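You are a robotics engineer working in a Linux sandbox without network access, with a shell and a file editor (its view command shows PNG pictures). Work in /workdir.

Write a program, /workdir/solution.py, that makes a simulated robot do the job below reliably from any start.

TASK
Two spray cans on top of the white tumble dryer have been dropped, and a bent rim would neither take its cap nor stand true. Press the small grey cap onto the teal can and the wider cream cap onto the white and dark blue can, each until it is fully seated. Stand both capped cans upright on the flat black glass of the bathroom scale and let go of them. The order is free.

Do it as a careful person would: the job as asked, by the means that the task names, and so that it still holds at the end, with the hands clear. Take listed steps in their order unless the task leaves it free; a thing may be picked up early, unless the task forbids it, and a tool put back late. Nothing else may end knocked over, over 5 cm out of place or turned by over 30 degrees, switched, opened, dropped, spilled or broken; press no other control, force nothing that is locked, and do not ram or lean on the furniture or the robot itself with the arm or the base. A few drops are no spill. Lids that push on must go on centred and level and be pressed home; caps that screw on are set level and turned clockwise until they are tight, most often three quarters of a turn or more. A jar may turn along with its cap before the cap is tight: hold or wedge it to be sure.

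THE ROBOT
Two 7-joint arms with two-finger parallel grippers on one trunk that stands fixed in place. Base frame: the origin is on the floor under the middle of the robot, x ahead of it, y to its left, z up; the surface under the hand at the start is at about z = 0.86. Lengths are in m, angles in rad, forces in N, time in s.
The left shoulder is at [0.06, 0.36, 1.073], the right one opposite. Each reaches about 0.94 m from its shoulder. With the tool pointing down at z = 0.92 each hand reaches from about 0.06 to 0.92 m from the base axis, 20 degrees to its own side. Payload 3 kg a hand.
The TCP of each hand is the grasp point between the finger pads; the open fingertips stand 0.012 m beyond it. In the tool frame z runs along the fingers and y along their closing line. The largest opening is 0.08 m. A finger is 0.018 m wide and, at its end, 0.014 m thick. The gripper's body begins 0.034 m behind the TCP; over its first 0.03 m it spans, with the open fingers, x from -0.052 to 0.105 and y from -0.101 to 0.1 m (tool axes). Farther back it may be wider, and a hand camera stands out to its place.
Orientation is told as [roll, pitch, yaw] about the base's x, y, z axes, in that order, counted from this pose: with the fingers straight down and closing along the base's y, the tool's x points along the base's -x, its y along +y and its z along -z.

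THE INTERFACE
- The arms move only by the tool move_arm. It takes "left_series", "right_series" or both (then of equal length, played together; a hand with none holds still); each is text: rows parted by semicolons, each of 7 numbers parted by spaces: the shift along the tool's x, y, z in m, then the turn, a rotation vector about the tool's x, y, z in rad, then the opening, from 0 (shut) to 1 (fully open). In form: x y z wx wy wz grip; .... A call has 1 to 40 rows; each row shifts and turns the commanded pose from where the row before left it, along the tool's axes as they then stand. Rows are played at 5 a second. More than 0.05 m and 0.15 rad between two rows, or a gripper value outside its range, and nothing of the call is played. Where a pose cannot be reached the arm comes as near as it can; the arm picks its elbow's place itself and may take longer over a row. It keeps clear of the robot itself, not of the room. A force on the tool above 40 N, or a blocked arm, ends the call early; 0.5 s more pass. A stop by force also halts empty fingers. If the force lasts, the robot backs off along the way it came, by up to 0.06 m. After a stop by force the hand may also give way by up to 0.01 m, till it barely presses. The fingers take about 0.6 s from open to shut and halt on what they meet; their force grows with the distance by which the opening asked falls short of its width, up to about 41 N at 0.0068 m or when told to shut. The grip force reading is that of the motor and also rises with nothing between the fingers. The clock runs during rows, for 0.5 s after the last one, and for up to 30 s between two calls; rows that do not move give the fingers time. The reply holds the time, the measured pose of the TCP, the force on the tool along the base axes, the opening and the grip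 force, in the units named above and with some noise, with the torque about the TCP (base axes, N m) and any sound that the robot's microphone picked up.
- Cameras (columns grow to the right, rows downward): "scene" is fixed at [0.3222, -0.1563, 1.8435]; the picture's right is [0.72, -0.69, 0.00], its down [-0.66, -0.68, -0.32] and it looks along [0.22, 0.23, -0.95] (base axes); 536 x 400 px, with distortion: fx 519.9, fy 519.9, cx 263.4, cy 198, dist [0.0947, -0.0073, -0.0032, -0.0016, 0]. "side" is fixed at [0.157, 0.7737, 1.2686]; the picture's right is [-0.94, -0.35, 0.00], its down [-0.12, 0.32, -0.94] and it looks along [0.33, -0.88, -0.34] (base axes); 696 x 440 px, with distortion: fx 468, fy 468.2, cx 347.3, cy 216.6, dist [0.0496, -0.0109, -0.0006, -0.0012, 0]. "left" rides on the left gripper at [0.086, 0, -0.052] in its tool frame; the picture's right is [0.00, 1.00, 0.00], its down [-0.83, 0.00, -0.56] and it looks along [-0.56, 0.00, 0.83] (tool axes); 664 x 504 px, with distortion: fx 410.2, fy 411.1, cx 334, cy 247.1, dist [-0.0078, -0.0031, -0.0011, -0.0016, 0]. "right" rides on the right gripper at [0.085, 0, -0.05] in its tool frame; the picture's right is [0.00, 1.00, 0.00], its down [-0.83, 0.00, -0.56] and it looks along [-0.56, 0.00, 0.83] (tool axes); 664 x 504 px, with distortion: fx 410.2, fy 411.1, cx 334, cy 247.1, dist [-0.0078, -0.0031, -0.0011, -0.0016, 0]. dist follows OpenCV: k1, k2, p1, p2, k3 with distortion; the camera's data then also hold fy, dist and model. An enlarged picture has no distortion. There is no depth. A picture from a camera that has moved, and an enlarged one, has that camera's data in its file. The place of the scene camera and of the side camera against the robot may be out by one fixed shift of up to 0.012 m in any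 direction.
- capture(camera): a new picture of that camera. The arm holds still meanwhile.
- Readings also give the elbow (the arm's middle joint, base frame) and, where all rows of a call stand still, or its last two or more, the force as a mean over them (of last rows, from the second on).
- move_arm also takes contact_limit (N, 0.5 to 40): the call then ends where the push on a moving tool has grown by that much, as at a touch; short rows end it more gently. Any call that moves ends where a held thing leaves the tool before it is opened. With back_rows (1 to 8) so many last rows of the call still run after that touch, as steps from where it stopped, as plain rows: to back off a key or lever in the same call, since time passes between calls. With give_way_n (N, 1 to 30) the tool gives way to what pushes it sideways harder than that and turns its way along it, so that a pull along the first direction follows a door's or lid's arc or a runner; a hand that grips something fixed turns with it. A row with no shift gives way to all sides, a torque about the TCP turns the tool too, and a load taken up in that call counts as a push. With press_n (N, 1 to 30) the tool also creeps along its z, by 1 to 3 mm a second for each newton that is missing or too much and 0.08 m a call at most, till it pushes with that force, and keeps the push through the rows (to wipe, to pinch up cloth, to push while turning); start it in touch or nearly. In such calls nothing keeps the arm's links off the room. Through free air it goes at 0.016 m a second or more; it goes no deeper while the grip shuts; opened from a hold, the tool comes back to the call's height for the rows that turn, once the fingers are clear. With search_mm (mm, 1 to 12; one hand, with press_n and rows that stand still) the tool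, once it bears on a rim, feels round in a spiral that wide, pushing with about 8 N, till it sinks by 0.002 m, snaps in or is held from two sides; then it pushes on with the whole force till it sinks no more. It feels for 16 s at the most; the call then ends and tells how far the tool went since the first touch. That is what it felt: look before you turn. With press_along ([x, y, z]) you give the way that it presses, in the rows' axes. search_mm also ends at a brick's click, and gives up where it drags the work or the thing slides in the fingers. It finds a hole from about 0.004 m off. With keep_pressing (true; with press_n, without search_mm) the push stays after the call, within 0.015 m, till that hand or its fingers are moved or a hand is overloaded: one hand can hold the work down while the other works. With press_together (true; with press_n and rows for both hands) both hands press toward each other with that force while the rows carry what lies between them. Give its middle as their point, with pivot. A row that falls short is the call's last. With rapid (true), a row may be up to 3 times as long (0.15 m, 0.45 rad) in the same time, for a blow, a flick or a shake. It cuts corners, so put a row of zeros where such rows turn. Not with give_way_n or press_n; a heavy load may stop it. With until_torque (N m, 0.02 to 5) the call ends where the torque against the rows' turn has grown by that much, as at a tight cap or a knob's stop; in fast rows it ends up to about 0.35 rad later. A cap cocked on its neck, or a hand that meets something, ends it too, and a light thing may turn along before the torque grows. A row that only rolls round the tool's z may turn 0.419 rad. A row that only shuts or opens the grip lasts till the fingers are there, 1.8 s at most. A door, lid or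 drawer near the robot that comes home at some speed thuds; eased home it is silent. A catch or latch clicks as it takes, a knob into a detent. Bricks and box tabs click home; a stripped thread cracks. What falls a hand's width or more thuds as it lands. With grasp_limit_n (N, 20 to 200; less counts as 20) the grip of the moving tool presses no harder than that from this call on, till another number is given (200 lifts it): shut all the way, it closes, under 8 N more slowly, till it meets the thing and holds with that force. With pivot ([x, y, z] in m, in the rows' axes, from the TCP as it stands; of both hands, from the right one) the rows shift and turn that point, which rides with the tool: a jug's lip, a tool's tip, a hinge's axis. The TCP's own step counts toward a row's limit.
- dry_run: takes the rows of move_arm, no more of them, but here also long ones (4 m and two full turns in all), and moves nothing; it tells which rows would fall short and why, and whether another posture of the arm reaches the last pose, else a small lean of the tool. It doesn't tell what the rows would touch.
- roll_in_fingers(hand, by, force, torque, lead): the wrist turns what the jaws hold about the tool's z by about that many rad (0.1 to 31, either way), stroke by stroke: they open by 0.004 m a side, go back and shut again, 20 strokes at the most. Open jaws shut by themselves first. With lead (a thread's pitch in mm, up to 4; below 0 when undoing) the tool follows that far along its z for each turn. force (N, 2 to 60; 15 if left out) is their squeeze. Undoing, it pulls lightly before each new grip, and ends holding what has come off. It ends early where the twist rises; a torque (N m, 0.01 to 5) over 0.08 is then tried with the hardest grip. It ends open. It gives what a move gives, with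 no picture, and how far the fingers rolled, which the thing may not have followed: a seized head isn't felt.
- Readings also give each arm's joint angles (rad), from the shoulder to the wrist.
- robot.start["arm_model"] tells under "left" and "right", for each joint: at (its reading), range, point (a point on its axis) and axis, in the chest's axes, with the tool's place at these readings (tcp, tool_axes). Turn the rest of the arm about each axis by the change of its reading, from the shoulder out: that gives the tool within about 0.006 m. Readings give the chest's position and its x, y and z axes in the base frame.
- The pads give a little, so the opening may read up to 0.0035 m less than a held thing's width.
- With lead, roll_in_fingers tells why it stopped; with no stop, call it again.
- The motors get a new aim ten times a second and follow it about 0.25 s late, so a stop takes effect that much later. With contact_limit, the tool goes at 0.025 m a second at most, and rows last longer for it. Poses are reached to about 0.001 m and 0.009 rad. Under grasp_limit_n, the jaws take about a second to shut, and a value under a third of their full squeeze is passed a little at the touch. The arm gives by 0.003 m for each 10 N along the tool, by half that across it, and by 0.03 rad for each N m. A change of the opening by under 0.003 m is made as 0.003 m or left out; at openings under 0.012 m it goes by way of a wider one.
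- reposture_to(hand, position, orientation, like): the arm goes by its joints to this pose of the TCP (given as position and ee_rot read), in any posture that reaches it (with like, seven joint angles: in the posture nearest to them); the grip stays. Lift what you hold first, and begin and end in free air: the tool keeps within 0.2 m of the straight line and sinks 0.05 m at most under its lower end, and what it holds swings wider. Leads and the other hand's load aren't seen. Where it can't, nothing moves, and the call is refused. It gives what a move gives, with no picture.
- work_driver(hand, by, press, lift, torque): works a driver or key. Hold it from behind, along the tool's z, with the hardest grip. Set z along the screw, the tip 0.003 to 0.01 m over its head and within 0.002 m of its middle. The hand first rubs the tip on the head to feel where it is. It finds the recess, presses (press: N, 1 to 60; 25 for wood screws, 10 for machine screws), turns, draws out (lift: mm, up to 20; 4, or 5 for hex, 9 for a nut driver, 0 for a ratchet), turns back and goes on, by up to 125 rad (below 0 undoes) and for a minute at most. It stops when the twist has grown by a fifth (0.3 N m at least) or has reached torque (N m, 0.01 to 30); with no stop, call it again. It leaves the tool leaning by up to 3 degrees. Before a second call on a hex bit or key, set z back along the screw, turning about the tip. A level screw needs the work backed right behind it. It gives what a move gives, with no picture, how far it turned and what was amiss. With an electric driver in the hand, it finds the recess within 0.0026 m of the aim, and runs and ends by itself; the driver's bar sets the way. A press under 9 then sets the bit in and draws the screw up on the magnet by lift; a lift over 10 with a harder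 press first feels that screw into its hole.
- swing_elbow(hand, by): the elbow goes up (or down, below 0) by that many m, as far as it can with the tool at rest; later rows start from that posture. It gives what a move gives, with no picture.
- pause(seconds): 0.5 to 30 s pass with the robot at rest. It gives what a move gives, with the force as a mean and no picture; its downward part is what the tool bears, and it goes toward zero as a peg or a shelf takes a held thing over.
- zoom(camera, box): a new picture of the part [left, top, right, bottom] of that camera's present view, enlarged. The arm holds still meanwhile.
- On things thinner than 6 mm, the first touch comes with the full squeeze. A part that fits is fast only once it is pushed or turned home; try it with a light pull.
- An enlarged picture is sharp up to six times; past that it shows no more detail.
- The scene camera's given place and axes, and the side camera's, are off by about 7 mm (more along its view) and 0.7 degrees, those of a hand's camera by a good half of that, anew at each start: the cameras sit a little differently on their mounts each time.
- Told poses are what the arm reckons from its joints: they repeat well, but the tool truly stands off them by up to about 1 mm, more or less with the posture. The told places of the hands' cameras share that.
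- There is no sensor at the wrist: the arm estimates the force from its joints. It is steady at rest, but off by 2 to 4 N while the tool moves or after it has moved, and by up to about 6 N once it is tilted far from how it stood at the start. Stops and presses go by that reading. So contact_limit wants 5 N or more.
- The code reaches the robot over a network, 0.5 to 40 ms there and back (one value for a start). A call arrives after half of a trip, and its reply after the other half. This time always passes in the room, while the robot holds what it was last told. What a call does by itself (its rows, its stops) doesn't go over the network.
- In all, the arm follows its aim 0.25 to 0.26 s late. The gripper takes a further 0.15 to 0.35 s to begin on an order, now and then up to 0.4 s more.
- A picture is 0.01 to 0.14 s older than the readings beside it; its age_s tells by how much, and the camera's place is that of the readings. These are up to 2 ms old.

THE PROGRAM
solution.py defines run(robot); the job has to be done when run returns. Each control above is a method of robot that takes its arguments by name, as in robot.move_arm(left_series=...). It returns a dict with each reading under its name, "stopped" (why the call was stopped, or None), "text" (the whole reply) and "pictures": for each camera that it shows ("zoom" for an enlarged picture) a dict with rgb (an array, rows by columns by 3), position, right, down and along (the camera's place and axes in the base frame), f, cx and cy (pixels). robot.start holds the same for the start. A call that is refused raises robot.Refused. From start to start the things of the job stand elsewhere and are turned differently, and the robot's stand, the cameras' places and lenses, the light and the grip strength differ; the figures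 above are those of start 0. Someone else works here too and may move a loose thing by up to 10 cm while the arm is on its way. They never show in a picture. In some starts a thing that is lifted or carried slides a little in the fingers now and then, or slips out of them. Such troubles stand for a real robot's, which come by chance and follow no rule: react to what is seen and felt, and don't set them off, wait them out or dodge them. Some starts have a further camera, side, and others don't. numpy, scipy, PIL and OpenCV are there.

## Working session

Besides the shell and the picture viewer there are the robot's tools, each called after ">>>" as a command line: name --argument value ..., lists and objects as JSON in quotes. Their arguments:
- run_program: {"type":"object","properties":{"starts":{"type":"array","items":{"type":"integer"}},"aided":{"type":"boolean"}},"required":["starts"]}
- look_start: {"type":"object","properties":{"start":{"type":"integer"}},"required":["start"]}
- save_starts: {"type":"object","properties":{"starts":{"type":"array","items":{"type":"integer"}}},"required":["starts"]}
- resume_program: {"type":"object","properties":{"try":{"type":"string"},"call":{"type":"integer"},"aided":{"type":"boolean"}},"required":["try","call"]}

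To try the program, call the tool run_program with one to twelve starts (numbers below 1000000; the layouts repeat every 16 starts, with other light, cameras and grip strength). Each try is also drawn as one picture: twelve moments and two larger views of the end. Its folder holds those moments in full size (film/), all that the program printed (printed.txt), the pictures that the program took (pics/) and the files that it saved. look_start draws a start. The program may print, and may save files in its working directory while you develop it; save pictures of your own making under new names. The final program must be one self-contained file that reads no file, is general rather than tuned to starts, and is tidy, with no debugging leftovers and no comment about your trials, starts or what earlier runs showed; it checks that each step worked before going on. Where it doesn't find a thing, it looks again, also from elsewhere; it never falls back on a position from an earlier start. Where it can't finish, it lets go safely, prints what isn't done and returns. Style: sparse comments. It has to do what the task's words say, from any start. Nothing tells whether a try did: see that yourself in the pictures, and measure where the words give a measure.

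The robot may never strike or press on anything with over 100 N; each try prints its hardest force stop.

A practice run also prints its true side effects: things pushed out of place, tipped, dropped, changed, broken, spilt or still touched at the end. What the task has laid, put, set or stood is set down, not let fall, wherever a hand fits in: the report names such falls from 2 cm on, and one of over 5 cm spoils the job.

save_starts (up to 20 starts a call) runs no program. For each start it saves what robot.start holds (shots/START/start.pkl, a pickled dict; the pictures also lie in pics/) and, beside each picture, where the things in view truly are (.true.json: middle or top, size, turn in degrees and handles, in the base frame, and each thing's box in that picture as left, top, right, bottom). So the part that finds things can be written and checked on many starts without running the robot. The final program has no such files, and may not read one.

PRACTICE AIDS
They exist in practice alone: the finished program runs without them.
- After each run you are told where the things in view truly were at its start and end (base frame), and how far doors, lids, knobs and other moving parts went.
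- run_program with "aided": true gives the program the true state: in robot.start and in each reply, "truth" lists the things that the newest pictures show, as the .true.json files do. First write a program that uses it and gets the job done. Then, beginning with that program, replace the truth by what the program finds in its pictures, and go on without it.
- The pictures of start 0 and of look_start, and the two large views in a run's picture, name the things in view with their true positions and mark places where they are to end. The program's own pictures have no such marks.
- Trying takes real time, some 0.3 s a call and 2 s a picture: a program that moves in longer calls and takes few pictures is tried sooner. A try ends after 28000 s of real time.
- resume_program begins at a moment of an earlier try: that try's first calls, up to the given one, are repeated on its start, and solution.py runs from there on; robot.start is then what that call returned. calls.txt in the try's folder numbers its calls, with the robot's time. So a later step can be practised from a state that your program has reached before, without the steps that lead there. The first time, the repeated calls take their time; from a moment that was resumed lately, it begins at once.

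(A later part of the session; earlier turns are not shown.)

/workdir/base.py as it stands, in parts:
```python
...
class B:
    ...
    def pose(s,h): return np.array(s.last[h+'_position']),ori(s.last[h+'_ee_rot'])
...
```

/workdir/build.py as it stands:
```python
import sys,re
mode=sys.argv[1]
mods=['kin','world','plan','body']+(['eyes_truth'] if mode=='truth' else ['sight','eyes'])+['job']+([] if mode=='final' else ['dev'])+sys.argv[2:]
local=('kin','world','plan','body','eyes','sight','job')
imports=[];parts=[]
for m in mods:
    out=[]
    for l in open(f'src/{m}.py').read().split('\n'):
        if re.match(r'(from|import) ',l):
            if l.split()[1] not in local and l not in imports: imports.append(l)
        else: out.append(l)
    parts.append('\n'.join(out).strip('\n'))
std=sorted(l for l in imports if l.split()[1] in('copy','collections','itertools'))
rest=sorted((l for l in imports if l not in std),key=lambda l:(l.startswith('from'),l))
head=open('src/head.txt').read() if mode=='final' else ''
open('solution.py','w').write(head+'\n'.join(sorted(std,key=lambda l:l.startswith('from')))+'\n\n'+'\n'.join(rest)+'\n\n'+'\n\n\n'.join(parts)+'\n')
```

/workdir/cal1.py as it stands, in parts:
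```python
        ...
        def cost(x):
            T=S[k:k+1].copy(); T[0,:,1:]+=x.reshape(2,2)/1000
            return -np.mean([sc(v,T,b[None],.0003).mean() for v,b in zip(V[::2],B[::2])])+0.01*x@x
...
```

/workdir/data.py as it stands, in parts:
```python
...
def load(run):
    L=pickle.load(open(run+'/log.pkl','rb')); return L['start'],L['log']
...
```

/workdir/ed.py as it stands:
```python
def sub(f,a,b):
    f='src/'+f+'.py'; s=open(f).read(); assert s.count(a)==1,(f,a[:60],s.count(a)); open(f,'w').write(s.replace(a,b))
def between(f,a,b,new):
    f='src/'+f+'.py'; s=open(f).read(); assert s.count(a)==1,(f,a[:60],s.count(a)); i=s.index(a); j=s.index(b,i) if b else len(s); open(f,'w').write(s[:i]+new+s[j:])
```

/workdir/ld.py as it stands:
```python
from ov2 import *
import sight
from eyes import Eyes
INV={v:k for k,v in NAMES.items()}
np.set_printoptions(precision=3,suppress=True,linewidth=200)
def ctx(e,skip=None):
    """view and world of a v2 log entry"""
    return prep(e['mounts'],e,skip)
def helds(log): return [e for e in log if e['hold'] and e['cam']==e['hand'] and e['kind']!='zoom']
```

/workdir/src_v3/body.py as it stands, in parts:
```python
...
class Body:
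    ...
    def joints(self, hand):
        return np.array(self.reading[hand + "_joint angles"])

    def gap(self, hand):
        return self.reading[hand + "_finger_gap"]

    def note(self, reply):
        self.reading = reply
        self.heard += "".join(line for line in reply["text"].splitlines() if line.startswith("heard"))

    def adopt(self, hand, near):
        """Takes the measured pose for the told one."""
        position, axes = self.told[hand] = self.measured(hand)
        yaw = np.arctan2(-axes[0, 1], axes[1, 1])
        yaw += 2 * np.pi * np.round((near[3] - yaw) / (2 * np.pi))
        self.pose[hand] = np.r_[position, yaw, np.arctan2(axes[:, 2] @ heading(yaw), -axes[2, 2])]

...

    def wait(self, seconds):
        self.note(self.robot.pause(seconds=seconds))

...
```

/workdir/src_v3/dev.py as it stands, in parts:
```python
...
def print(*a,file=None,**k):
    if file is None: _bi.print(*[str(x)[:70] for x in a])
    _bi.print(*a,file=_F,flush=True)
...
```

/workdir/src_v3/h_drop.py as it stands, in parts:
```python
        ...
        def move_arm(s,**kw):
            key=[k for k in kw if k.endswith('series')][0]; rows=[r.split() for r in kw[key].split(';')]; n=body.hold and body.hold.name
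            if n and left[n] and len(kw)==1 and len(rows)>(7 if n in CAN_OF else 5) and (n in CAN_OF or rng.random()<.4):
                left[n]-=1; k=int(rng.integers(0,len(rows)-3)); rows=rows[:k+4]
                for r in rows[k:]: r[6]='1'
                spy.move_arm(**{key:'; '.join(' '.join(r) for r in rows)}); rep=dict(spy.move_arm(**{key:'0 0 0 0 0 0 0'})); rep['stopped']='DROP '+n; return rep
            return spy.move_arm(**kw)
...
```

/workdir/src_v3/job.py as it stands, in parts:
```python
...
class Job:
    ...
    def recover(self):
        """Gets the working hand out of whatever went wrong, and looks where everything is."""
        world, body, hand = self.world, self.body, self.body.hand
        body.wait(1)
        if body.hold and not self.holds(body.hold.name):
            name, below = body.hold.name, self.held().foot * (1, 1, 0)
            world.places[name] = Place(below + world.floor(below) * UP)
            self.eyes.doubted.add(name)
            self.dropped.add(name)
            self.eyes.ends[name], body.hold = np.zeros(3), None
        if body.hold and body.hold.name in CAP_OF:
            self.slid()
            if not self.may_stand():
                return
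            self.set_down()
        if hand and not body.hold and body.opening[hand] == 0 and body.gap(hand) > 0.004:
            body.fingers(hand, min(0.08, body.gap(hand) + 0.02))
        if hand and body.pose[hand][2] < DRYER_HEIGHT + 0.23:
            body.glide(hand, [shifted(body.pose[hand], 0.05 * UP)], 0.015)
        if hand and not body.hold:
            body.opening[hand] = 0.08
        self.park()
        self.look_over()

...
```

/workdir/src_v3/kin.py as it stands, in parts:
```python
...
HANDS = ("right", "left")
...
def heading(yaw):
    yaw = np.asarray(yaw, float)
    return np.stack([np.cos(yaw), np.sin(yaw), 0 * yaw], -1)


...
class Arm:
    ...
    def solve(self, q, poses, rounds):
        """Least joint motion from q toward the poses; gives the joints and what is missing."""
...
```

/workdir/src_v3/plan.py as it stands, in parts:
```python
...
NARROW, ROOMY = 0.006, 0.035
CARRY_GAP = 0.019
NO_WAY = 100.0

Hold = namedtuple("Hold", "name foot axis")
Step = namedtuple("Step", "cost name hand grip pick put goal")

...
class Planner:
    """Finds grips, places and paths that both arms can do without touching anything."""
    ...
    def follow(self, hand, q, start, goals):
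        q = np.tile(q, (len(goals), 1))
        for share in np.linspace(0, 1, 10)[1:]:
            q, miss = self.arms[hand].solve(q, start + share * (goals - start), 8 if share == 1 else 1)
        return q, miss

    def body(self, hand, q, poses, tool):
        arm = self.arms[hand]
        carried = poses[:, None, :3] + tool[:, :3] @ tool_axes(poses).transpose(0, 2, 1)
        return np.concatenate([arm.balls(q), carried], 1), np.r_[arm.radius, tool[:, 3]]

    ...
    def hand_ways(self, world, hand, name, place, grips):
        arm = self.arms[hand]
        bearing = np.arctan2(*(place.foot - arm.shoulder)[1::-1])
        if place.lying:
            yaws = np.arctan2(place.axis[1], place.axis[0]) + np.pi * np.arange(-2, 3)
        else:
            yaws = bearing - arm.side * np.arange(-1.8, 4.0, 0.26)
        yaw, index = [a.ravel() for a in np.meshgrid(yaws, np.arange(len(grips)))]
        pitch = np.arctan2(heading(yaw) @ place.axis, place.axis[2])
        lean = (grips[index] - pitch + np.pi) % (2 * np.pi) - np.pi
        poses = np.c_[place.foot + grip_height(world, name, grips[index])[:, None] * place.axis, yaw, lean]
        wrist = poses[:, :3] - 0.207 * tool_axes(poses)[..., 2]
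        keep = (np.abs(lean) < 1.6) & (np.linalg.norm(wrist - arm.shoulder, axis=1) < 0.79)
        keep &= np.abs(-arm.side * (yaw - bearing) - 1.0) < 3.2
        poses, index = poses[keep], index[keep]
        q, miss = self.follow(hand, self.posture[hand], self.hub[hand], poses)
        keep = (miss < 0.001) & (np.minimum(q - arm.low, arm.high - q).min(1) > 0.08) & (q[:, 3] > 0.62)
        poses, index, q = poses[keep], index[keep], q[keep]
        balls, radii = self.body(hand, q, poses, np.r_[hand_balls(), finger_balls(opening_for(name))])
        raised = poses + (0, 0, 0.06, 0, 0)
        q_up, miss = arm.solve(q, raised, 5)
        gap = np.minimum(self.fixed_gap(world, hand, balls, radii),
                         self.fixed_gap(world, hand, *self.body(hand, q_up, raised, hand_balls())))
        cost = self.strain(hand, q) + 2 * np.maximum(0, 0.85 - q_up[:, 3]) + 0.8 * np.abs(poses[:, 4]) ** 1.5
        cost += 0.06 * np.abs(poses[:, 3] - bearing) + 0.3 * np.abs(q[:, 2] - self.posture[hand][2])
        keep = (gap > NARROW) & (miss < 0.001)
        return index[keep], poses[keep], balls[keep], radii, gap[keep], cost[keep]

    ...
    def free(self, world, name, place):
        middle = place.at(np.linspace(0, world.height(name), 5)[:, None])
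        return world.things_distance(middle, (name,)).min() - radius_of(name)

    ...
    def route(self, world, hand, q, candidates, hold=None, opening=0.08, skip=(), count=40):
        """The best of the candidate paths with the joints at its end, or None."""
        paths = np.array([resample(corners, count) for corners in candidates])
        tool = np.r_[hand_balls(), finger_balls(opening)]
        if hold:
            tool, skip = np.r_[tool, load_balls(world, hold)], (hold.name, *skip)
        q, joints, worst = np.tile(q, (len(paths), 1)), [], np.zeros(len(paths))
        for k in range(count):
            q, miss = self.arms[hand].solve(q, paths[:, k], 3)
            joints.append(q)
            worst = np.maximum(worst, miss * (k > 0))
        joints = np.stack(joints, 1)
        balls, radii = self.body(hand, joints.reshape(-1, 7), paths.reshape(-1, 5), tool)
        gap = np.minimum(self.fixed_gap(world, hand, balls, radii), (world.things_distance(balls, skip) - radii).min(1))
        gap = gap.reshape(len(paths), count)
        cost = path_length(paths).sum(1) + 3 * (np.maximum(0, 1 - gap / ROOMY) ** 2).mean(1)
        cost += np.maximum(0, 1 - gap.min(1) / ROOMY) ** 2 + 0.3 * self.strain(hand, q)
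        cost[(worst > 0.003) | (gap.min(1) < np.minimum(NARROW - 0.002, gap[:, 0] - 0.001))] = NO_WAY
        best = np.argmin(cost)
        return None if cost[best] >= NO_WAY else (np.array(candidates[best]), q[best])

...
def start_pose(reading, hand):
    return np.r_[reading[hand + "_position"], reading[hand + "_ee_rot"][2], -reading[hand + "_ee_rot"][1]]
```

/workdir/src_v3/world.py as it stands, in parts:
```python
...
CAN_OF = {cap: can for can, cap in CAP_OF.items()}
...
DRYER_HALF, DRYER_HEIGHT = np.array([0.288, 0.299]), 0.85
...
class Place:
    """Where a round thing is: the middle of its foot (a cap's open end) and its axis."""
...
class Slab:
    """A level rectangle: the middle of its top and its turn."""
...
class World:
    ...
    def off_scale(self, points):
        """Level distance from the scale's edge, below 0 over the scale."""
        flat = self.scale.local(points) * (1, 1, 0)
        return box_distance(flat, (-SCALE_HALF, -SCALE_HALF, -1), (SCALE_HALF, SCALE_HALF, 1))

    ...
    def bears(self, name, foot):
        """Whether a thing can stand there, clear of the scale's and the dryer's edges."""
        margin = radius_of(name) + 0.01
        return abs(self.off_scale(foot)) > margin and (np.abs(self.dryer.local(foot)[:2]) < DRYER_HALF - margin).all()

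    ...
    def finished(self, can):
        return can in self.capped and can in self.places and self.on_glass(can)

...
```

```bash
cd /workdir; export OMP_NUM_THREADS=1; cat > t6.py <<'E'
from lay import *
from ld import *
from scipy.spatial.transform import Rotation as Rot
for f in sorted(glob.glob('runs/02[01]*/log.pkl')+glob.glob('runs/018*/log.pkl')):
    d=pickle.load(open(f,'rb')); pl=None; seen=set()
    for e in d['log']:
        for h in HANDS:
            q=np.array(e['reading'][h+'_joint angles'])
            if q[3]<0.9 and tuple(q) not in seen:
                seen.add(tuple(q)); pl=pl or Planner(d['start']); pose=start_pose(e['reading'],h)
                q2,m=pl.arms[h].solve(q[None],pose[None],8); q3,m3=pl.follow(h,pl.posture[h],pl.hub[h],pose[None])
                print(f[5:18],e['tag'][-22:],h[0],'real %.2f own %.2f hub %.2f'%(q[3],q2[0,3],q3[0,3]),(1000*m3).round(1),(q3[0]-q).round(1))
E
python t6.py
```

```text
018_start304/ take/check r real 0.54 own 0.56 hub 0.55 [3.8] [-0.1 -0.   0.4  0.  -0.3  0.   0.1]
018_start304/ take/check r real 0.89 own 0.89 hub 0.88 [0.] [-0.2 -0.   0.4 -0.  -0.3  0.   0.1]
018_start305/ cap/approach/check l real 0.57 own 0.56 hub 0.56 [0.2] [-0.1  0.   0.3 -0.  -0.3  0.   0.1]
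018_start310/ cap/lower/slid/held r real 0.89 own 0.88 hub 0.91 [0.] [ 0.2 -0.  -0.4  0.   0.4 -0.1 -0.1]
018_start310/ cap/lower/slid/held r real 0.75 own 0.77 hub 0.79 [0.] [ 0.2 -0.1 -0.4  0.   0.4 -0.1 -0.1]
018_start310/ cap/lower/slid/held l real 0.89 own 0.89 hub 0.90 [202.6] [ 0.7  0.  -1.3  0.   1.6  0.   4.9]
018_start310/ cap/approach/check l real 0.89 own 0.89 hub 0.95 [0.] [ 0.1 -0.  -0.1  0.1  0.4 -0.  -0.3]
018_start310/ cap/approach/check l real 0.89 own 0.88 hub 0.79 [0.] [ 2.7  2.3 -2.  -0.1 -1.6  0.2  0.6]
018_start311/ take/check l real 0.57 own 0.59 hub 0.60 [0.1] [-0.  -0.   0.1  0.  -0.1 -0.   0. ]
020_start344/ take/check l real 0.85 own 0.86 hub 0.86 [0.] [-0.2 -0.   0.3  0.  -0.2 -0.   0.1]
020_start345/ take/check r real 0.49 own 0.55 hub 0.55 [5.7] [-0.1 -0.   0.2  0.1 -0.1 -0.   0. ]
020_start345/ take/check r real 0.88 own 0.88 hub 0.88 [0.] [-0.  0.  0.  0. -0. -0.  0.]
020_start345/ take/check r real 0.32 own 0.61 hub 0.61 [0.] [-0.1 -0.2  0.1  0.3 -0.1 -0.1  0. ]
020_start345/ take/check r real 0.89 own 0.88 hub 0.88 [0.] [-0.1  0.   0.3 -0.  -0.2  0.   0.1]
020_start345/ cap/approach/check r real 0.82 own 0.82 hub 0.81 [0.] [-0.2  0.   0.3 -0.  -0.2  0.   0.1]
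020_start349/ take/check l real 0.85 own 0.85 hub 0.85 [0.] [-0.1  0.   0.1  0.  -0.1 -0.   0. ]
021_start1000 take/check r real 0.53 own 0.55 hub 0.55 [0.2] [-0.1 -0.   0.3  0.  -0.3 -0.   0.1]
021_start1005 take/check l real 0.67 own 0.67 hub 0.69 [0.] [-0.2 -0.   0.6  0.  -0.5 -0.   0.1]
021_start1008 take/check r real 0.46 own 0.55 hub 0.55 [26.2] [-0.1 -0.   0.5  0.1 -0.4  0.   0.1]
021_start1009 cap/approach/check l real 0.63 own 0.62 hub 0.62 [0.] [-0.1  0.   0.3 -0.  -0.2  0.   0.1]
021_start1009 cap/approach/check l real 0.83 own 0.83 hub 0.83 [0.] [-0.1  0.   0.2 -0.  -0.2  0.   0.1]
021_start1011 take/check l real 0.76 own 0.76 hub 0.76 [175.2] [ 0.4 -0.  -0.8  0.   0.8  0.   5.4]
021_start1011 take/check l real 0.90 own 0.90 hub 0.88 [151.8] [ 0.4  0.  -0.9 -0.   1.   0.1  5.4]
021_start1011 cap/check l real 0.76 own 0.76 hub 0.81 [245.] [ 0.4 -0.  -0.8  0.   0.8 -0.   5.1]
```

```bash
cd /workdir; export OMP_NUM_THREADS=1; cat > e.py <<'E'
from ed import *
sub('plan',"NO_WAY = 100.0\n","NO_WAY = 100.0\n# The elbow's angle where the arm is stretched out, and the least that a plan may use.\nSTRETCHED, BENT = 0.47, 0.7\n")
sub('plan',"(q[:, 3] > 0.62)","(q[:, 3] > BENT + 0.04)")
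sub('plan',"keep = (gap > NARROW) & (miss < 0.001)","keep = (gap > NARROW) & (miss < 0.001) & (q_up[:, 3] > BENT + 0.02)")
sub('plan',"""        cost[(worst > 0.003) | (gap.min(1) < np.minimum(NARROW - 0.002, gap[:, 0] - 0.001))] = NO_WAY
""","""        cost[(worst > 0.003) | (gap.min(1) < np.minimum(NARROW - 0.002, gap[:, 0] - 0.001))] = NO_WAY
        cost[joints[..., 3].min(1) < np.minimum(BENT, joints[:, 0, 3] - 0.005)] = NO_WAY
""")
sub('body',"    def wait(self, seconds):","""    def bend(self, hand):
        \"\"\"Brings an elbow that has passed the full stretch back to its usual side.\"\"\"
        pose, like = self.pose[hand], self.joints(hand)
        like[3] = 2 * STRETCHED - like[3]
        self.note(self.robot.reposture_to(hand=hand, position=pose[:3].tolist(), orientation=[0, -pose[4], pose[3]],
                                          like=like.tolist()))
        self.adopt(hand, pose)

    def wait(self, seconds):""")
sub('job',"""        body.wait(1)
""","""        body.wait(1)
        if hand and body.joints(hand)[3] < STRETCHED - 0.1:
            body.bend(hand)
""")
E
python e.py; (python lay.py $(seq 0 15) > a.txt &  python lay.py $(seq 16 39) > b.txt; wait); cat a.txt | cut -c1-200; grep -c OK b.txt; awk '{print gsub(/\|/,"")+1}' b.txt | tr '\n' ' '
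cat > solution.py <<'E'
import numpy as np
def run(robot):
    s=robot.start; print(list(s.keys())); q=s['right_joint angles']; print(q,s['right_position'],s['right_ee_rot'])
    like=list(q); like[3]=0.94-q[3]
    r=robot.reposture_to(hand='right',position=s['right_position'],orientation=s['right_ee_rot'],like=like)
    print(r['text'][:600])
    r=robot.move_arm(right_series='; '.join(['0.01 0 0 0 0 0 1']*6)); print(r['text'][:300],r['right_joint angles'])
E
```

```text
0 OK 4s ccap^ r -35 y1.4>2.4 c4.2 | bcan> r -35 y2.4>2.4 c2.7 | gcap^ r 0 y1.1>1.2 c0.6 | tcan> l 0 y-0.7>-0.7 c0.4
1 OK 3s gcap^ l -15 y-1.6>-0.7 c3.4 | tcan> l 0 y-0.4>-0.2 c1.6 | ccap^ l 15 y-1.0>-1.2 c1.0 | bcan> r 0 y0.4>0.5 c0.6
2 OK 3s gcap^ r 0 y1.1>0.9 c2.1 | tcan> l 0 y-0.6>-0.7 c1.8 | ccap^ r 15 y-0.5>0.4 c1.5 | bcan> r 15 y0.6>0.8 c0.9
3 OK 3s gcap^ r 0 y1.1>1.0 c4.6 | tcan> l 15 y-0.6>-0.1 c4.4 | ccap^ l -35 y-3.8>-3.7 c3.4 | bcan> r -25 y3.5>3.3 c1.6
4 OK 3s gcap^ r 0 y1.0>0.8 c2.0 | tcan> l 0 y-0.6>-0.7 c1.8 | ccap^ r 15 y0.0>0.3 c1.3 | bcan> r 15 y0.6>0.7 c0.9
5 OK 2s gcap^ l 0 y-1.1>-1.0 c4.8 | tcan> l 15 y-0.2>-0.1 c4.5 | ccap^ l -45 y-3.3>-3.2 c3.8 | bcan> r -25 y3.4>3.3 c1.6
6 OK 3s ccap^ r -35 y2.6>2.7 c4.8 | bcan> r -35 y2.9>3.0 c3.2 | gcap^ l 15 y-0.9>-1.1 c1.2 | tcan> r 0 y0.4>0.5 c0.6
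7 OK 2s ccap^ l 0 y-0.4>-0.4 c1.5 | bcan> l 15 y-0.7>-0.2 c1.4 | gcap^ l 0 y-1.1>-1.1 c0.6 | tcan> l 0 y-0.5>-0.6 c0.3
8 OK 3s ccap^ r 0 y0.6>0.5 c1.3 | bcan> l 0 y-0.5>-0.5 c1.2 | gcap^ l 0 y-1.1>-1.1 c0.6 | tcan> l 0 y-0.6>-0.6 c0.3
9 OK 4s gcap^ l 15 y-0.9>-1.1 c2.3 | tcan> l 0 y-0.8>-0.7 c1.4 | ccap^ l -15 y-0.8>-0.6 c0.8 | bcan> l 0 y-0.6>-0.6 c0.3
10 OK 3s ccap^ l -35 y-1.5>-3.2 c4.5 | bcan> r -35 y3.0>3.2 c2.8 | gcap^ l 0 y-1.2>-1.1 c0.6 | tcan> l 0 y-0.5>-0.5 c0.3
11 OK 2s gcap^ r 0 y1.2>0.8 c5.3 | tcan> l 15 y-0.6>-0.0 c5.0 | ccap^ l -35 y-3.8>-3.7 c3.9 | bcan> l 15 y-0.5>-0.3 c0.7
12 OK 3s ccap^ r 0 y0.7>0.6 c2.9 | bcan> l 0 y-0.8>-0.7 c2.8 | gcap^ l -25 y-1.4>-0.9 c2.3 | tcan> l 0 y-0.9>-0.8 c0.5
13 OK 3s ccap^ l -25 y-3.8>-3.8 c2.9 | bcan> l 15 y-0.7>-0.6 c1.5 | gcap^ r 0 y1.5>1.2 c0.8 | tcan> l 0 y-0.7>-0.6 c0.5
14 OK 3s gcap^ l -25 y-1.9>-0.8 c4.2 | tcan> l 0 y-0.8>-0.7 c1.8 | ccap^ r 15 y0.4>0.4 c1.4 | bcan> l 15 y-0.3>-0.2 c1.0
15 OK 3s gcap^ r 0 y1.2>0.4 c4.5 | tcan> l 15 y-0.6>-0.0 c4.1 | ccap^ l -45 y-3.3>-1.9 c3.1 | bcan> l 15 y-0.6>-0.3 c0.7
24
4 4 5 5 4 4 4 4 4 4 4 4 4 4 4 4 4 4 4 4 4 4 4 4 
```

>>> resume_program --try "021_start1008" --call 21

```text
start 1008: the program ran to its end; ended at 47 s after 2 calls; force stops 0; side effects: none; picture: runs/022_start1008/film.png
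truly, at the start (base frame, m): air freshener bottle middle [0.508, -0.017, 0.94], turned 97.0 degrees; bathroom scale pan top [0.526, 0.24, 0.874], turned 90.0 degrees; air freshener can middle [0.761, -0.134, 0.947], turned -110.0 degrees; air freshener nozzle middle [0.508, -0.017, 1.041], slid to -0.0 (shut 0.0, open 0.004); soap flakes jar middle [0.755, -0.281, 1.47], turned -85.0 degrees; hand wash bottle middle [0.758, -0.073, 1.495], turned -82.0 degrees; wash booster bottle middle [0.762, -0.179, 1.516], turned -88.0 degrees; softener bottle middle [0.755, 0.221, 1.526], turned -98.0 degrees; bathroom scale middle [0.544, 0.24, 0.862], turned 90.0 degrees; softener bottle middle [0.757, 0.129, 1.526], turned -96.0 degrees; air freshener cap middle [0.42, -0.12, 0.87], turned 90.0 degrees; white vinegar bottle middle [0.761, 0.03, 1.526], turned -96.0 degrees; lid middle [0.644, 0.01, 0.876], turned 90.0 degrees
truly, at the end (base frame, m): air freshener bottle middle [0.508, -0.017, 0.94], turned 97.0 degrees; bathroom scale pan top [0.526, 0.24, 0.874], turned 90.0 degrees; air freshener can middle [0.761, -0.134, 0.947], turned -110.0 degrees; air freshener nozzle middle [0.508, -0.017, 1.041], slid to -0.0 (shut 0.0, open 0.004); lid middle [0.644, 0.01, 0.876], turned 90.0 degrees; air freshener cap middle [0.42, -0.12, 0.87], turned 90.0 degrees; hand wash bottle middle [0.758, -0.073, 1.495], turned -82.0 degrees; white vinegar bottle middle [0.761, 0.03, 1.526], turned -96.0 degrees; wash booster bottle middle [0.762, -0.179, 1.516], turned -88.0 degrees; soap flakes jar middle [0.755, -0.281, 1.47], turned -85.0 degrees; bathroom scale middle [0.544, 0.24, 0.862], turned 90.0 degrees; softener bottle middle [0.757, 0.129, 1.526], turned -96.0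 degrees
truly, parts that move: air freshener nozzle slides from 0 (shut) to 4 (open) mm: -0 at the start, -0 to -0 on the way, -0 at the end; ironing press lid turns from 0 (shut) to 62 (open) degrees: 61.7 at the start, 61.7 to 61.7 on the way, 61.7 at the end; tumble dryer program dial turns from 0 (shut) to 315 (open) degrees: -0 at the start, -0 to -0 on the way, -0 at the end
['stopped', 'text', 'time_s', 'left_position', 'left_ee_rot', 'left_force', 'left_mean force', 'left_torque', 'left_finger_gap', 'left_grasp_force', 'left_joint angles', 'left_elbow', 'right_position', 'right_ee_rot', 'right_force', 'right_mean force', 'right_torque', 'right_finger_gap', 'right_grasp_force', 'right_joint angles', 'right_elbow', 'chest position', 'chest axes', 'pictures', 'arm_model']
[0.761, 1.159, -1.325, 0.105, 0.899, 2.316, -0.853] [0.6097, -0.0003, 1.1365] [0.004, 0.482, 1.295]
time_s: 45.5
left_position: [0.3299, 0.5596, 1.2997]
left_ee_rot: [0.003, -0.349, -0.852]
left_force: [0.0, -1.4, -0.4]
left_torque: [0.12, 0.16, 0.06]
left_finger_gap: 0.0799
left_grasp_force: 0.1
left_joint angles: [0.284, -0.946, -0.62, 2.128, -0.199, 1.655, -1.047]
left_elbow: [-0.1348, 0.4669, 1.3119]
right_position: [0.6097, -0.0004, 1.1366]
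right_ee_rot: [0.0, 0.482, 1.295]
right_force: [1.0, -0.9, 0.0]
right_torque: [0.04, 0.02, 0.01]
right_finger_gap: 0.0799
right_grasp_force: 0.2
right_joint angles: [1.194, 1.07, -1.408, 0.798, 0.667, 2.075, -1.073]
right_elbow: [0.2399, -0.1258, 1.2
time_s: 47.2
left_position: [0.3299, 0.5596, 1.2997]
left_ee_rot: [0.003, -0.349, -0.852]
left_force: [1.0, -1.8, 0.9]
left_torque: [0.29, 0.36, -0.03]
left_finger_gap: 0.0799
left_grasp_force: 0.0
left_joint angles: [0.284, -0.946, -0.62, 2.126, -0.199, 1.655, -1.047]
left_elbow: [-0.1348, 0.4669,  [1.379, 0.984, -1.51, 1.114, 0.559, 1.976, -1.208]
```

```bash
cd /workdir; export OMP_NUM_THREADS=1; (python lay2.py can 0 16 v > a.txt &  python lay2.py can 16 32 v > b.txt; wait); cat a.txt b.txt | cut -c1-200
```

```text
0 blue can [0.62 0.29] [-0.4  0.9] off -0.08 free 0.03 OK 1s bcan> l -75
1 teal can [0.57 0.23] [ 0.6 -0.8] off -0.12 free 0.10 OK 3s tcan> l 45 ccap^ l 15 bcan> r 0
2 blue can [0.59 0.03] [-1.   0.3] off 0.06 free 0.05 FAIL 0s 
3 blue can [ 0.74 -0.02] [-1.   0.2] off 0.11 free 0.12 OK 1s bcan> l -65
4 blue can [0.6  0.16] [ 0.9 -0.4] off -0.07 free 0.13 OK 3s bcan> l 70 gcap^ r 0 tcan> l 0
5 blue can [0.74 0.22] [0.1 1. ] off -0.11 free 0.18 OK 3s bcan> l 55 gcap^ l 0 tcan> l 15
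6 teal can [ 0.59 -0.06] [ 1.  -0.1] off 0.15 free 0.18 OK 1s tcan> r 55
7 blue can [0.66 0.17] [-1.   0.2] off -0.03 free 0.07 OK 3s gcap^ l 0 tcan> l 0 bcan> l -75
8 blue can [0.63 0.03] [-0.8  0.6] off 0.10 free 0.07 FAIL 1s gcap^ l 0 tcan> l 0
9 teal can [ 0.68 -0.07] [-0.4  0.9] off 0.16 free 0.09 OK 1s tcan> r 90
10 blue can [0.77 0.04] [-0.2  1. ] off 0.15 free 0.12 OK 2s bcan> l -90
11 teal can [ 0.67 -0.09] [-1.  -0.1] off 0.23 free 0.25 FAIL 0s 
12 blue can [0.62 0.2 ] [ 0.9 -0.3] off -0.13 free 0.24 OK 4s bcan> l 70 gcap^ l -25 tcan> l 0
13 blue can [0.71 0.26] [-0.8 -0.7] off -0.13 free 0.19 OK 3s bcan> l -65 gcap^ r 0 tcan> l 0
14 teal can [ 0.5  -0.01] [ 0.3 -1. ] off 0.15 free 0.09 OK 1s tcan> r -90
15 blue can [0.75 0.34] [-0.5  0.8] off -0.10 free 0.31 OK 3s bcan> l -65 gcap^ r 0 tcan> l 15
can 13 of 16 29s
16 blue can [ 0.73 -0.06] [-0.1 -1. ] off 0.15 free 0.14 OK 1s bcan> r -90
17 blue can [ 0.56 -0.03] [-0.8 -0.6] off 0.12 free 0.06 OK 1s bcan> r -75
18 blue can [0.59 0.27] [-0.1 -1. ] off -0.12 free 0.10 OK 3s bcan> l 70 gcap^ r 0 tcan> l 0
19 blue can [0.73 0.15] [-0.9  0.4] off -0.06 free 0.14 OK 3s bcan> r 55 gcap^ r 0 tcan> l 15
20 blue can [ 0.78 -0.05] [0.8 0.6] off 0.14 free 0.26 FAIL 0s 
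21 teal can [0.79 0.21] [-0.9  0.5] off -0.12 free 0.09 OK 2s tcan> l -65 ccap^ l -45 bcan> r -25
22 blue can [ 0.8  -0.03] [1.  0.2] off 0.12 free 0.18 FAIL 0s 
23 teal can [0.44 0.12] [0.3 1. ] off 0.09 free 0.14 OK 3s tcan> r 70 ccap^ l 0 bcan> l 0
24 teal can [0.43 0.1 ] [ 0.7 -0.7] off 0.06 free 0.11 OK 1s tcan> l 45
25 blue can [0.58 0.2 ] [-0.3  1. ] off -0.11 free 0.06 OK 1s bcan> l -65
26 blue can [0.69 0.14] [1. 0.] off 0.04 free 0.08 OK 1s bcan> l 90
27 teal can [0.56 0.07] [1.  0.1] off 0.09 free 0.13 OK 1s tcan> l 55
28 blue can [0.57 0.14] [ 0.7 -0.7] off -0.09 free 0.20 OK 3s bcan> l 55 gcap^ l -25 tcan> l 0
29 blue can [0.69 0.23] [-1. -0.] off -0.13 free 0.21 OK 3s bcan> l -65 gcap^ r 0 tcan> l 0
30 teal can [0.42 0.02] [-0.5  0.9] off 0.12 free 0.06 OK 1s tcan> l -90
31 blue can [ 0.7  -0.01] [ 1.  -0.1] off 0.15 free 0.17 FAIL 0s 
can 13 of 16 24s
```

```bash
cd /workdir; cat > src/h_move.py <<'E'
def _harness(job,spy):
    rng=np.random.default_rng(int(abs(spy.start['pictures']['scene']['position'][0])*1e4)); w=job.world; pl=job.planner
    f=pl.next_step; left=[3]; last=[False]
    def next_step(*a):
        st=f(*a)
        if st and left[0] and not last[0] and rng.random()<.7:
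            opts=[st.name,st.name,CAN_OF.get(st.name,'scale' if not any(w.off_scale(p.foot)<0 for p in w.places.values()) else st.name)]+[rng.choice([n for n in w.places if not w.finished(n)])]
            n=str(rng.choice(opts))
            for _ in range(200):
                d=rng.uniform(.03,.1)*heading(rng.uniform(0,6.28))
                if n=='scale':
                    old=w.scale; w.scale=Slab(old.top+d,old.yaw+rng.uniform(-.2,.2))
                    if all(w.off_scale(p.foot)>.04 for p in w.places.values()) and (np.abs(w.dryer.local(w.scale.top)[:2])<DRYER_HALF-.12).all(): break
                    w.scale=old
                else:
                    p=Place(w.places[n].foot+d)
                    if w.bears(n,p.foot) and w.off_scale(p.foot)>0 and pl.free(w,n,p)>.02 and p.foot[0]<.87: w.places[n]=p; break
            else: return st
            print('Setback: MOVED',n,(d[:2]*100).round().tolist(),file=spy.f); left[0]-=1; last[0]=True
            return f(*a)
        last[0]=False
        return st
    pl.next_step=next_step
E
python build.py dev h_move
```

```text
(no output)
```

>>> run_program --starts '[352,353,354,355,356,357,358,359]' --aided true

```text
start 352: the program ran to its end; ended at 211 s after 127 calls; force stops 0; side effects: none; picture: runs/023_start352/film.png
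truly, at the start (base frame, m): air freshener bottle middle [0.508, -0.017, 0.94], turned 97.0 degrees; bathroom scale pan top [0.526, 0.24, 0.874], turned 90.0 degrees; air freshener can middle [0.761, -0.134, 0.947], turned -110.0 degrees; air freshener nozzle middle [0.508, -0.017, 1.041], slid to -0.0 (shut 0.0, open 0.004); bathroom scale middle [0.544, 0.24, 0.862], turned 90.0 degrees; air freshener cap middle [0.42, -0.12, 0.87], turned 90.0 degrees; softener bottle middle [0.755, 0.221, 1.526], turned -98.0 degrees; softener bottle middle [0.757, 0.13, 1.526], turned -96.0 degrees; lid middle [0.644, 0.01, 0.876], turned 90.0 degrees; laundry tongs middle [0.311, -0.424, 0.875], turned 90.0 degrees
truly, at the end (base frame, m): air freshener bottle middle [0.469, 0.163, 0.964], turned 97.0 degrees; bathroom scale pan top [0.526, 0.24, 0.874], turned 90.0 degrees; air freshener can middle [0.578, 0.163, 0.971], turned -112.0 degrees; ironing press lid middle [0.672, -0.6, 1.165], turned to 61.7 degrees (shut 0.0, open 62.0); laundry tongs middle [0.311, -0.424, 0.875], turned 90.0 degrees
truly, parts that move: air freshener nozzle slides from 0 (shut) to 4 (open) mm: -0 at the start, -0 to -0 on the way, -0 at the end; ironing press lid turns from 0 (shut) to 62 (open) degrees: 61.7 at the start, 61.7 to 61.7 on the way, 61.7 at the end; tumble dryer start button slides from 0 (shut) to 2 (open) mm: -0 at the start, -0 to -0 on the way, -0 at the end; tumble dryer power button slides from 0 (shut) to 2 (open) mm: -0 at the start, -0 to -0 on the way, -0 at the end; tumble dryer program dial turns from 0 (shut) to 315 (open) degrees: -0 at the start, -0 to -0 on the way, -0 at the end; tumble dryer water tank slides from 0 (shut) to 200 (open) mm: 0 at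 the start, 0 to 0 on the way, 0 at the end
Setback: the cream cap has moved
Setback: the blue can is not where it was
Setback: the grey cap has moved

start 353: the program ran to its end; ended at 233 s after 141 calls; force stops 0; side effects: none; picture: runs/023_start353/film.png
truly, at the start (base frame, m): air freshener bottle middle [0.588, -0.058, 0.94], turned 83.0 degrees; bathroom scale pan top [0.587, 0.24, 0.874], turned 90.0 degrees; air freshener can middle [0.681, -0.111, 0.947], turned 58.0 degrees; air freshener nozzle middle [0.588, -0.058, 1.041], slid to -0.0 (shut 0.0, open 0.004); ironing press lid middle [0.772, -0.6, 1.165], turned to 61.7 degrees (shut 0.0, open 62.0); laundry tongs middle [0.41, -0.424, 0.875], turned 90.0 degrees; air freshener cap middle [0.52, -0.12, 0.87], turned 90.0 degrees; bathroom scale middle [0.605, 0.24, 0.862], turned 90.0 degrees; linen napkin middle [0.696, -0.596, 0.971], its own corners [[0.811, -0.725, 0.971], [0.82, -0.491, 0.972], [0.598, -0.476, 0.971], [0.588, -0.711, 0.972]], 100% lying open; softener bottle middle [0.855, 0.221, 1.526], turned -98.0 degrees; softener bottle middle [0.857, 0.129, 1.526], turned -96.0 degrees; ironing press middle [0.73, -0.6, 0.945], turned -90.0 degrees
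truly, at the end (base frame, m): air freshener bottle middle [0.636, 0.234, 0.964], turned 96.0 degrees; bathroom scale pan top [0.587, 0.24, 0.874], turned 90.0 degrees; air freshener can middle [0.582, 0.153, 0.971], turned 66.0 degrees; laundry tongs middle [0.41, -0.424, 0.875], turned 90.0 degrees
truly, parts that move: air freshener nozzle slides from 0 (shut) to 4 (open) mm: -0 at the start, -0 to -0 on the way, -0 at the end; ironing press lid turns from 0 (shut) to 62 (open) degrees: 61.7 at the start, 61.7 to 61.7 on the way, 61.7 at the end; tumble dryer start button slides from 0 (shut) to 2 (open) mm: -0 at the start, -0 to -0 on the way, -0 at the end; tumble dryer power button slides from 0 (shut) to 2 (open) mm: -0 at the start, -0 to -0 on the way, -0 at the end; tumble dryer program dial turns from 0 (shut) to 315 (open) degrees: -0 at the start, -0 to -0 on the way, -0 at the end; tumble dryer water tank slides from 0 (shut) to 200 (open) mm: 0 at the start, 0 to 0 on the way, 0 at the end
Setback: the teal can has moved
Setback: the scale has moved
Setback: the teal can slid in the fingers
Setback: the teal can is not where it was

start 354: the program ran to its end; ended at 197 s after 129 calls; force stops 0; side effects: none; picture: runs/023_start354/film.png
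truly, at the start (base frame, m): air freshener bottle middle [0.612, 0.013, 0.94], turned 150.0 degrees; bathroom scale pan top [0.575, 0.24, 0.874], turned 90.0 degrees; air freshener can middle [0.73, -0.116, 0.947], turned 63.0 degrees; air freshener nozzle middle [0.612, 0.013, 1.041], slid to -0.0 (shut 0.0, open 0.004); softener bottle middle [0.805, 0.221, 1.526], turned -98.0 degrees; air freshener cap middle [0.47, -0.12, 0.87], turned 90.0 degrees; bathroom scale middle [0.593, 0.24, 0.862], turned 90.0 degrees; softener bottle middle [0.807, 0.13, 1.526], turned -96.0 degrees; white vinegar bottle middle [0.811, 0.03, 1.526], turned -96.0 degrees; lid middle [0.693, 0.01, 0.876], turned 90.0 degrees
truly, at the end (base frame, m): air freshener bottle middle [0.52, 0.157, 0.964], turned 143.0 degrees; bathroom scale pan top [0.575, 0.24, 0.874], turned 90.0 degrees; air freshener can middle [0.574, 0.239, 0.971], turned 63.0 degrees; laundry tongs middle [0.361, -0.424, 0.875], turned 90.0 degrees
truly, parts that move: air freshener nozzle slides from 0 (shut) to 4 (open) mm: -0 at the start, -0 to -0 on the way, -0 at the end; tumble dryer start button slides from 0 (shut) to 2 (open) mm: -0 at the start, -0 to -0 on the way, -0 at the end; tumble dryer power button slides from 0 (shut) to 2 (open) mm: -0 at the start, -0 to -0 on the way, -0 at the end; tumble dryer program dial turns from 0 (shut) to 315 (open) degrees: -0 at the start, -0 to -0 on the way, -0 at the end; tumble dryer water tank slides from 0 (shut) to 200 (open) mm: 0 at the start, 0 to 0 on the way, 0 at the end
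Setback: the teal can has moved
Setback: the blue can is not where it was

start 355: the program ran to its end; ended at 206 s after 124 calls; force stops 0; side effects: none; picture: runs/023_start355/film.png
truly, at the start (base frame, m): air freshener bottle middle [0.524, 0.022, 0.94], turned -79.0 degrees; bathroom scale pan top [0.741, 0.24, 0.874], turned 90.0 degrees; air freshener can middle [0.769, -0.12, 0.947], turned 18.0 degrees; air freshener nozzle middle [0.524, 0.022, 1.041], slid to -0.0 (shut 0.0, open 0.004); bathroom scale middle [0.759, 0.24, 0.862], turned 90.0 degrees; tumble dryer water tank middle [0.418, 0.299, 0.768], slid to 0.0 (shut 0.0, open 0.2); ironing press lid middle [0.722, -0.6, 1.165], turned to 61.7 degrees (shut 0.0, open 62.0); air freshener cap middle [0.47, -0.12, 0.87], turned 90.0 degrees; softener bottle middle [0.805, 0.221, 1.526], turned -98.0 degrees
truly, at the end (base frame, m): air freshener bottle middle [0.678, 0.322, 0.964], turned -17.0 degrees; bathroom scale pan top [0.741, 0.24, 0.874], turned 90.0 degrees; air freshener can middle [0.677, 0.16, 0.971], turned 9.0 degrees; laundry tongs middle [0.361, -0.424, 0.875], turned 90.0 degrees
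truly, parts that move: air freshener nozzle slides from 0 (shut) to 4 (open) mm: -0 at the start, -0 to -0 on the way, -0 at the end; tumble dryer water tank slides from 0 (shut) to 200 (open) mm: 0 at the start, 0 to 0 on the way, 0 at the end; ironing press lid turns from 0 (shut) to 62 (open) degrees: 61.7 at the start, 61.7 to 61.7 on the way, 61.7 at the end; tumble dryer start button slides from 0 (shut) to 2 (open) mm: -0 at the start, -0 to -0 on the way, -0 at the end; tumble dryer power button slides from 0 (shut) to 2 (open) mm: -0 at the start, -0 to -0 on the way, -0 at the end; tumble dryer program dial turns from 0 (shut) to 315 (open) degrees: -0 at the start, -0 to -0 on the way, -0 at the end
Setback: the cream cap has moved
Setback: the teal can is not where it was

start 356: the program ran to its end; ended at 172 s after 102 calls; force stops 0; side effects: polish aerosol/cap on the floor; picture: runs/023_start356/film.png
truly, at the start (base frame, m): air freshener bottle middle [0.633, -0.048, 0.94], turned -23.0 degrees; bathroom scale pan top [0.593, 0.24, 0.874], turned 90.0 degrees; air freshener can middle [0.778, -0.119, 0.947], turned 37.0 degrees; air freshener nozzle middle [0.633, -0.048, 1.041], slid to -0.0 (shut 0.0, open 0.004); bathroom scale middle [0.611, 0.24, 0.862], turned 90.0 degrees; lid middle [0.711, 0.01, 0.876], turned 90.0 degrees; ironing press lid middle [0.772, -0.6, 1.165], turned to 61.7 degrees (shut 0.0, open 62.0); air freshener cap middle [0.52, -0.12, 0.87], turned 90.0 degrees; hand wash bottle middle [0.858, -0.073, 1.495], turned -82.0 degrees; linen napkin middle [0.696, -0.596, 0.971], its own corners [[0.811, -0.725, 0.971], [0.82, -0.491, 0.972], [0.598, -0.476, 0.971], [0.588, -0.711, 0.972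]], 100% lying open; tumble dryer water tank middle [0.468, 0.298, 0.768], slid to 0.0 (shut 0.0, open 0.2); laundry tongs middle [0.41, -0.424, 0.875], turned 90.0 degrees
truly, at the end (base frame, m): air freshener bottle middle [0.536, 0.161, 0.964], turned -25.0 degrees; bathroom scale pan top [0.593, 0.24, 0.874], turned 90.0 degrees; air freshener can middle [0.778, -0.119, 0.947], turned 37.0 degrees; laundry tongs middle [0.41, -0.424, 0.875], turned 90.0 degrees
truly, parts that move: air freshener nozzle slides from 0 (shut) to 4 (open) mm: -0 at the start, -0 to -0 on the way, -0 at the end; ironing press lid turns from 0 (shut) to 62 (open) degrees: 61.7 at the start, 61.7 to 61.7 on the way, 61.7 at the end; tumble dryer water tank slides from 0 (shut) to 200 (open) mm: 0 at the start, 0 to 0 on the way, 0 at the end; tumble dryer start button slides from 0 (shut) to 2 (open) mm: -0 at the start, -0 to -0 on the way, -0 at the end; tumble dryer power button slides from 0 (shut) to 2 (open) mm: -0 at the start, -0 to -0 on the way, -0 at the end; tumble dryer program dial turns from 0 (shut) to 315 (open) degrees: -0 at the start, -0 to -0 on the way, -0 at the end
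Setback: the teal can has moved
Setback: the cream cap has moved
Setback: stopped in row 10 (right hand): the held thing left the tool; the comm
Not done: the cream cap is not on the blue can.
Not done: the blue can does not stand on the scale.

start 357: the program ran to its end; ended at 215 s after 125 calls; force stops 0; side effects: none; picture: runs/023_start357/film.png
truly, at the start (base frame, m): air freshener bottle middle [0.489, 0.133, 0.94], turned 104.0 degrees; bathroom scale pan top [0.758, 0.24, 0.874], turned 90.0 degrees; air freshener can middle [0.761, -0.141, 0.947], turned 77.0 degrees; air freshener nozzle middle [0.489, 0.133, 1.041], slid to -0.0 (shut 0.0, open 0.004); air freshener cap middle [0.47, -0.12, 0.87], turned 90.0 degrees; softener bottle middle [0.805, 0.221, 1.526], turned -98.0 degrees; soap flakes jar middle [0.805, -0.281, 1.47], turned -85.0 degrees; ironing press lid middle [0.722, -0.6, 1.165], turned to 61.7 degrees (shut 0.0, open 62.0); softener bottle middle [0.807, 0.129, 1.526], turned -96.0 degrees; wash booster bottle middle [0.812, -0.179, 1.516], turned -88.0 degrees; citric acid jar middle [0.806, -0.402, 1.47], turned -93.0 degrees; hand wash bottle middle [0.808, -0.073, 1.495], turned -82.0 degrees; laundry tongs middle [0.36, -0.424, 0.875], turned 90.0 degrees; linen napkin middle [0.646, -0.596, 0.971], its own corners [[0.761, -0.725, 0.971], [0.77, -0.491, 0.972], [0.548, -0.476, 0.971], [0.538, -0.711, 0.972]], 100% lying open; bathroom scale middle [0.776, 0.24, 0.862], turned 90.0 degrees
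truly, at the end (base frame, m): air freshener bottle middle [0.699, 0.318, 0.964], turned 99.0 degrees; bathroom scale pan top [0.758, 0.24, 0.874], turned 90.0 degrees; air freshener can middle [0.699, 0.159, 0.971], turned 84.0 degrees; laundry tongs middle [0.36, -0.424, 0.875], turned 90.0 degrees
truly, parts that move: air freshener nozzle slides from 0 (shut) to 4 (open) mm: -0 at the start, -0 to -0 on the way, -0 at the end; ironing press lid turns from 0 (shut) to 62 (open) degrees: 61.7 at the start, 61.7 to 61.7 on the way, 61.7 at the end; tumble dryer start button slides from 0 (shut) to 2 (open) mm: -0 at the start, -0 to -0 on the way, -0 at the end; tumble dryer power button slides from 0 (shut) to 2 (open) mm: -0 at the start, -0 to -0 on the way, -0 at the end; tumble dryer program dial turns from 0 (shut) to 315 (open) degrees: -0 at the start, -0 to -0 on the way, -0 at the end; tumble dryer water tank slides from 0 (shut) to 200 (open) mm: 0 at the start, 0 to 0 on the way, 0 at the end
Setback: the blue can has moved
Setback: the teal can is not where it was
Setback: the blue can has moved

start 358: the program ran to its end; ended at 202 s after 125 calls; force stops 0; side effects: none; picture: runs/023_start358/film.png
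truly, at the start (base frame, m): air freshener bottle middle [0.564, -0.139, 0.94], turned -87.0 degrees; bathroom scale pan top [0.649, 0.24, 0.874], turned 90.0 degrees; air freshener can middle [0.844, -0.096, 0.947], turned 122.0 degrees; air freshener nozzle middle [0.564, -0.139, 1.041], slid to -0.0 (shut 0.0, open 0.004); soap flakes jar middle [0.805, -0.281, 1.47], turned -85.0 degrees; bathroom scale middle [0.667, 0.24, 0.862], turned 90.0 degrees; wash booster bottle middle [0.812, -0.179, 1.516], turned -88.0 degrees; hand wash bottle middle [0.808, -0.073, 1.495], turned -82.0 degrees; lid middle [0.767, 0.01, 0.876], turned 90.0 degrees; softener bottle middle [0.807, 0.129, 1.526], turned -96.0 degrees; ironing press lid middle [0.722, -0.6, 1.165], turned to 61.7 degrees (shut 0.0, open 62.0); white vinegar bottle middle [0.811, 0.03, 1.526], turned -96.0 degrees; air freshener cap middle [0.47, -0.12, 0.87], turned 90.0 degrees; hand wash pump middle [0.803, -0.074, 1.603], slid to -0.0 (shut 0.0, open 0.012)
truly, at the end (base frame, m): air freshener bottle middle [0.593, 0.159, 0.964], turned -78.0 degrees; bathroom scale pan top [0.649, 0.24, 0.874], turned 90.0 degrees; air freshener can middle [0.701, 0.159, 0.971], turned 127.0 degrees; laundry tongs middle [0.36, -0.424, 0.875], turned 90.0 degrees
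truly, parts that move: air freshener nozzle slides from 0 (shut) to 4 (open) mm: -0 at the start, -0 to -0 on the way, -0 at the end; ironing press lid turns from 0 (shut) to 62 (open) degrees: 61.7 at the start, 61.7 to 61.7 on the way, 61.7 at the end; hand wash pump slides from 0 (shut) to 12 (open) mm: -0 at the start, -0 to -0 on the way, -0 at the end; tumble dryer power button slides from 0 (shut) to 2 (open) mm: -0 at the start, -0 to -0 on the way, -0 at the end; tumble dryer water tank slides from 0 (shut) to 200 (open) mm: 0 at the start, 0 to 0 on the way, 0 at the end; tumble dryer program dial turns from 0 (shut) to 315 (open) degrees: -0 at the start, -0 to -0 on the way, -0 at the end; tumble dryer start button slides from 0 (shut) to 2 (open) mm: -0 at the start, -0 to -0 on the way, -0 at the end
Setback: the cream cap has moved
Setback: the teal can has moved
Setback: the teal can is not where it was

start 359: the program ran to its end; ended at 196 s after 125 calls; force stops 0; side effects: none; picture: runs/023_start359/film.png
truly, at the start (base frame, m): air freshener bottle middle [0.561, 0.068, 0.94], turned 16.0 degrees; bathroom scale pan top [0.658, 0.29, 0.874], turned 90.0 degrees; air freshener can middle [0.587, -0.043, 0.947], turned -166.0 degrees; air freshener nozzle middle [0.561, 0.068, 1.041], slid to -0.0 (shut 0.0, open 0.004); ironing press lid middle [0.722, -0.55, 1.165], turned to 61.7 degrees (shut 0.0, open 62.0); air freshener cap middle [0.47, -0.07, 0.87], turned 90.0 degrees; hand wash bottle middle [0.808, -0.023, 1.495], turned -82.0 degrees; bathroom scale middle [0.676, 0.29, 0.862], turned 90.0 degrees; linen napkin middle [0.646, -0.546, 0.971], its own corners [[0.761, -0.675, 0.971], [0.77, -0.441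, 0.972], [0.548, -0.426, 0.971], [0.538, -0.661, 0.972]], 100% lying open; laundry tongs middle [0.36, -0.374, 0.875], turned 90.0 degrees
truly, at the end (base frame, m): air freshener bottle middle [0.599, 0.213, 0.964], turned 46.0 degrees; bathroom scale pan top [0.658, 0.29, 0.874], turned 90.0 degrees; air freshener can middle [0.71, 0.214, 0.971], turned -141.0 degrees; laundry tongs middle [0.36, -0.374, 0.875], turned 90.0 degrees; ironing press lid middle [0.722, -0.55, 1.165], turned to 61.7 degrees (shut 0.0, open 62.0)
truly, parts that move: air freshener nozzle slides from 0 (shut) to 4 (open) mm: -0 at the start, -0 to -0 on the way, -0 at the end; ironing press lid turns from 0 (shut) to 62 (open) degrees: 61.7 at the start, 61.7 to 61.7 on the way, 61.7 at the end; tumble dryer start button slides from 0 (shut) to 2 (open) mm: -0 at the start, -0 to -0 on the way, -0 at the end; tumble dryer power button slides from 0 (shut) to 2 (open) mm: -0 at the start, -0 to -0 on the way, -0 at the end; tumble dryer program dial turns from 0 (shut) to 315 (open) degrees: -0 at the start, -0 to -0 on the way, -0 at the end; tumble dryer water tank slides from 0 (shut) to 200 (open) mm: 0 at the start, 0 to 0 on the way, 0 at the end
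Setback: the blue can has moved
Setback: the grey cap has moved
Setback: the teal can is not where it was
```

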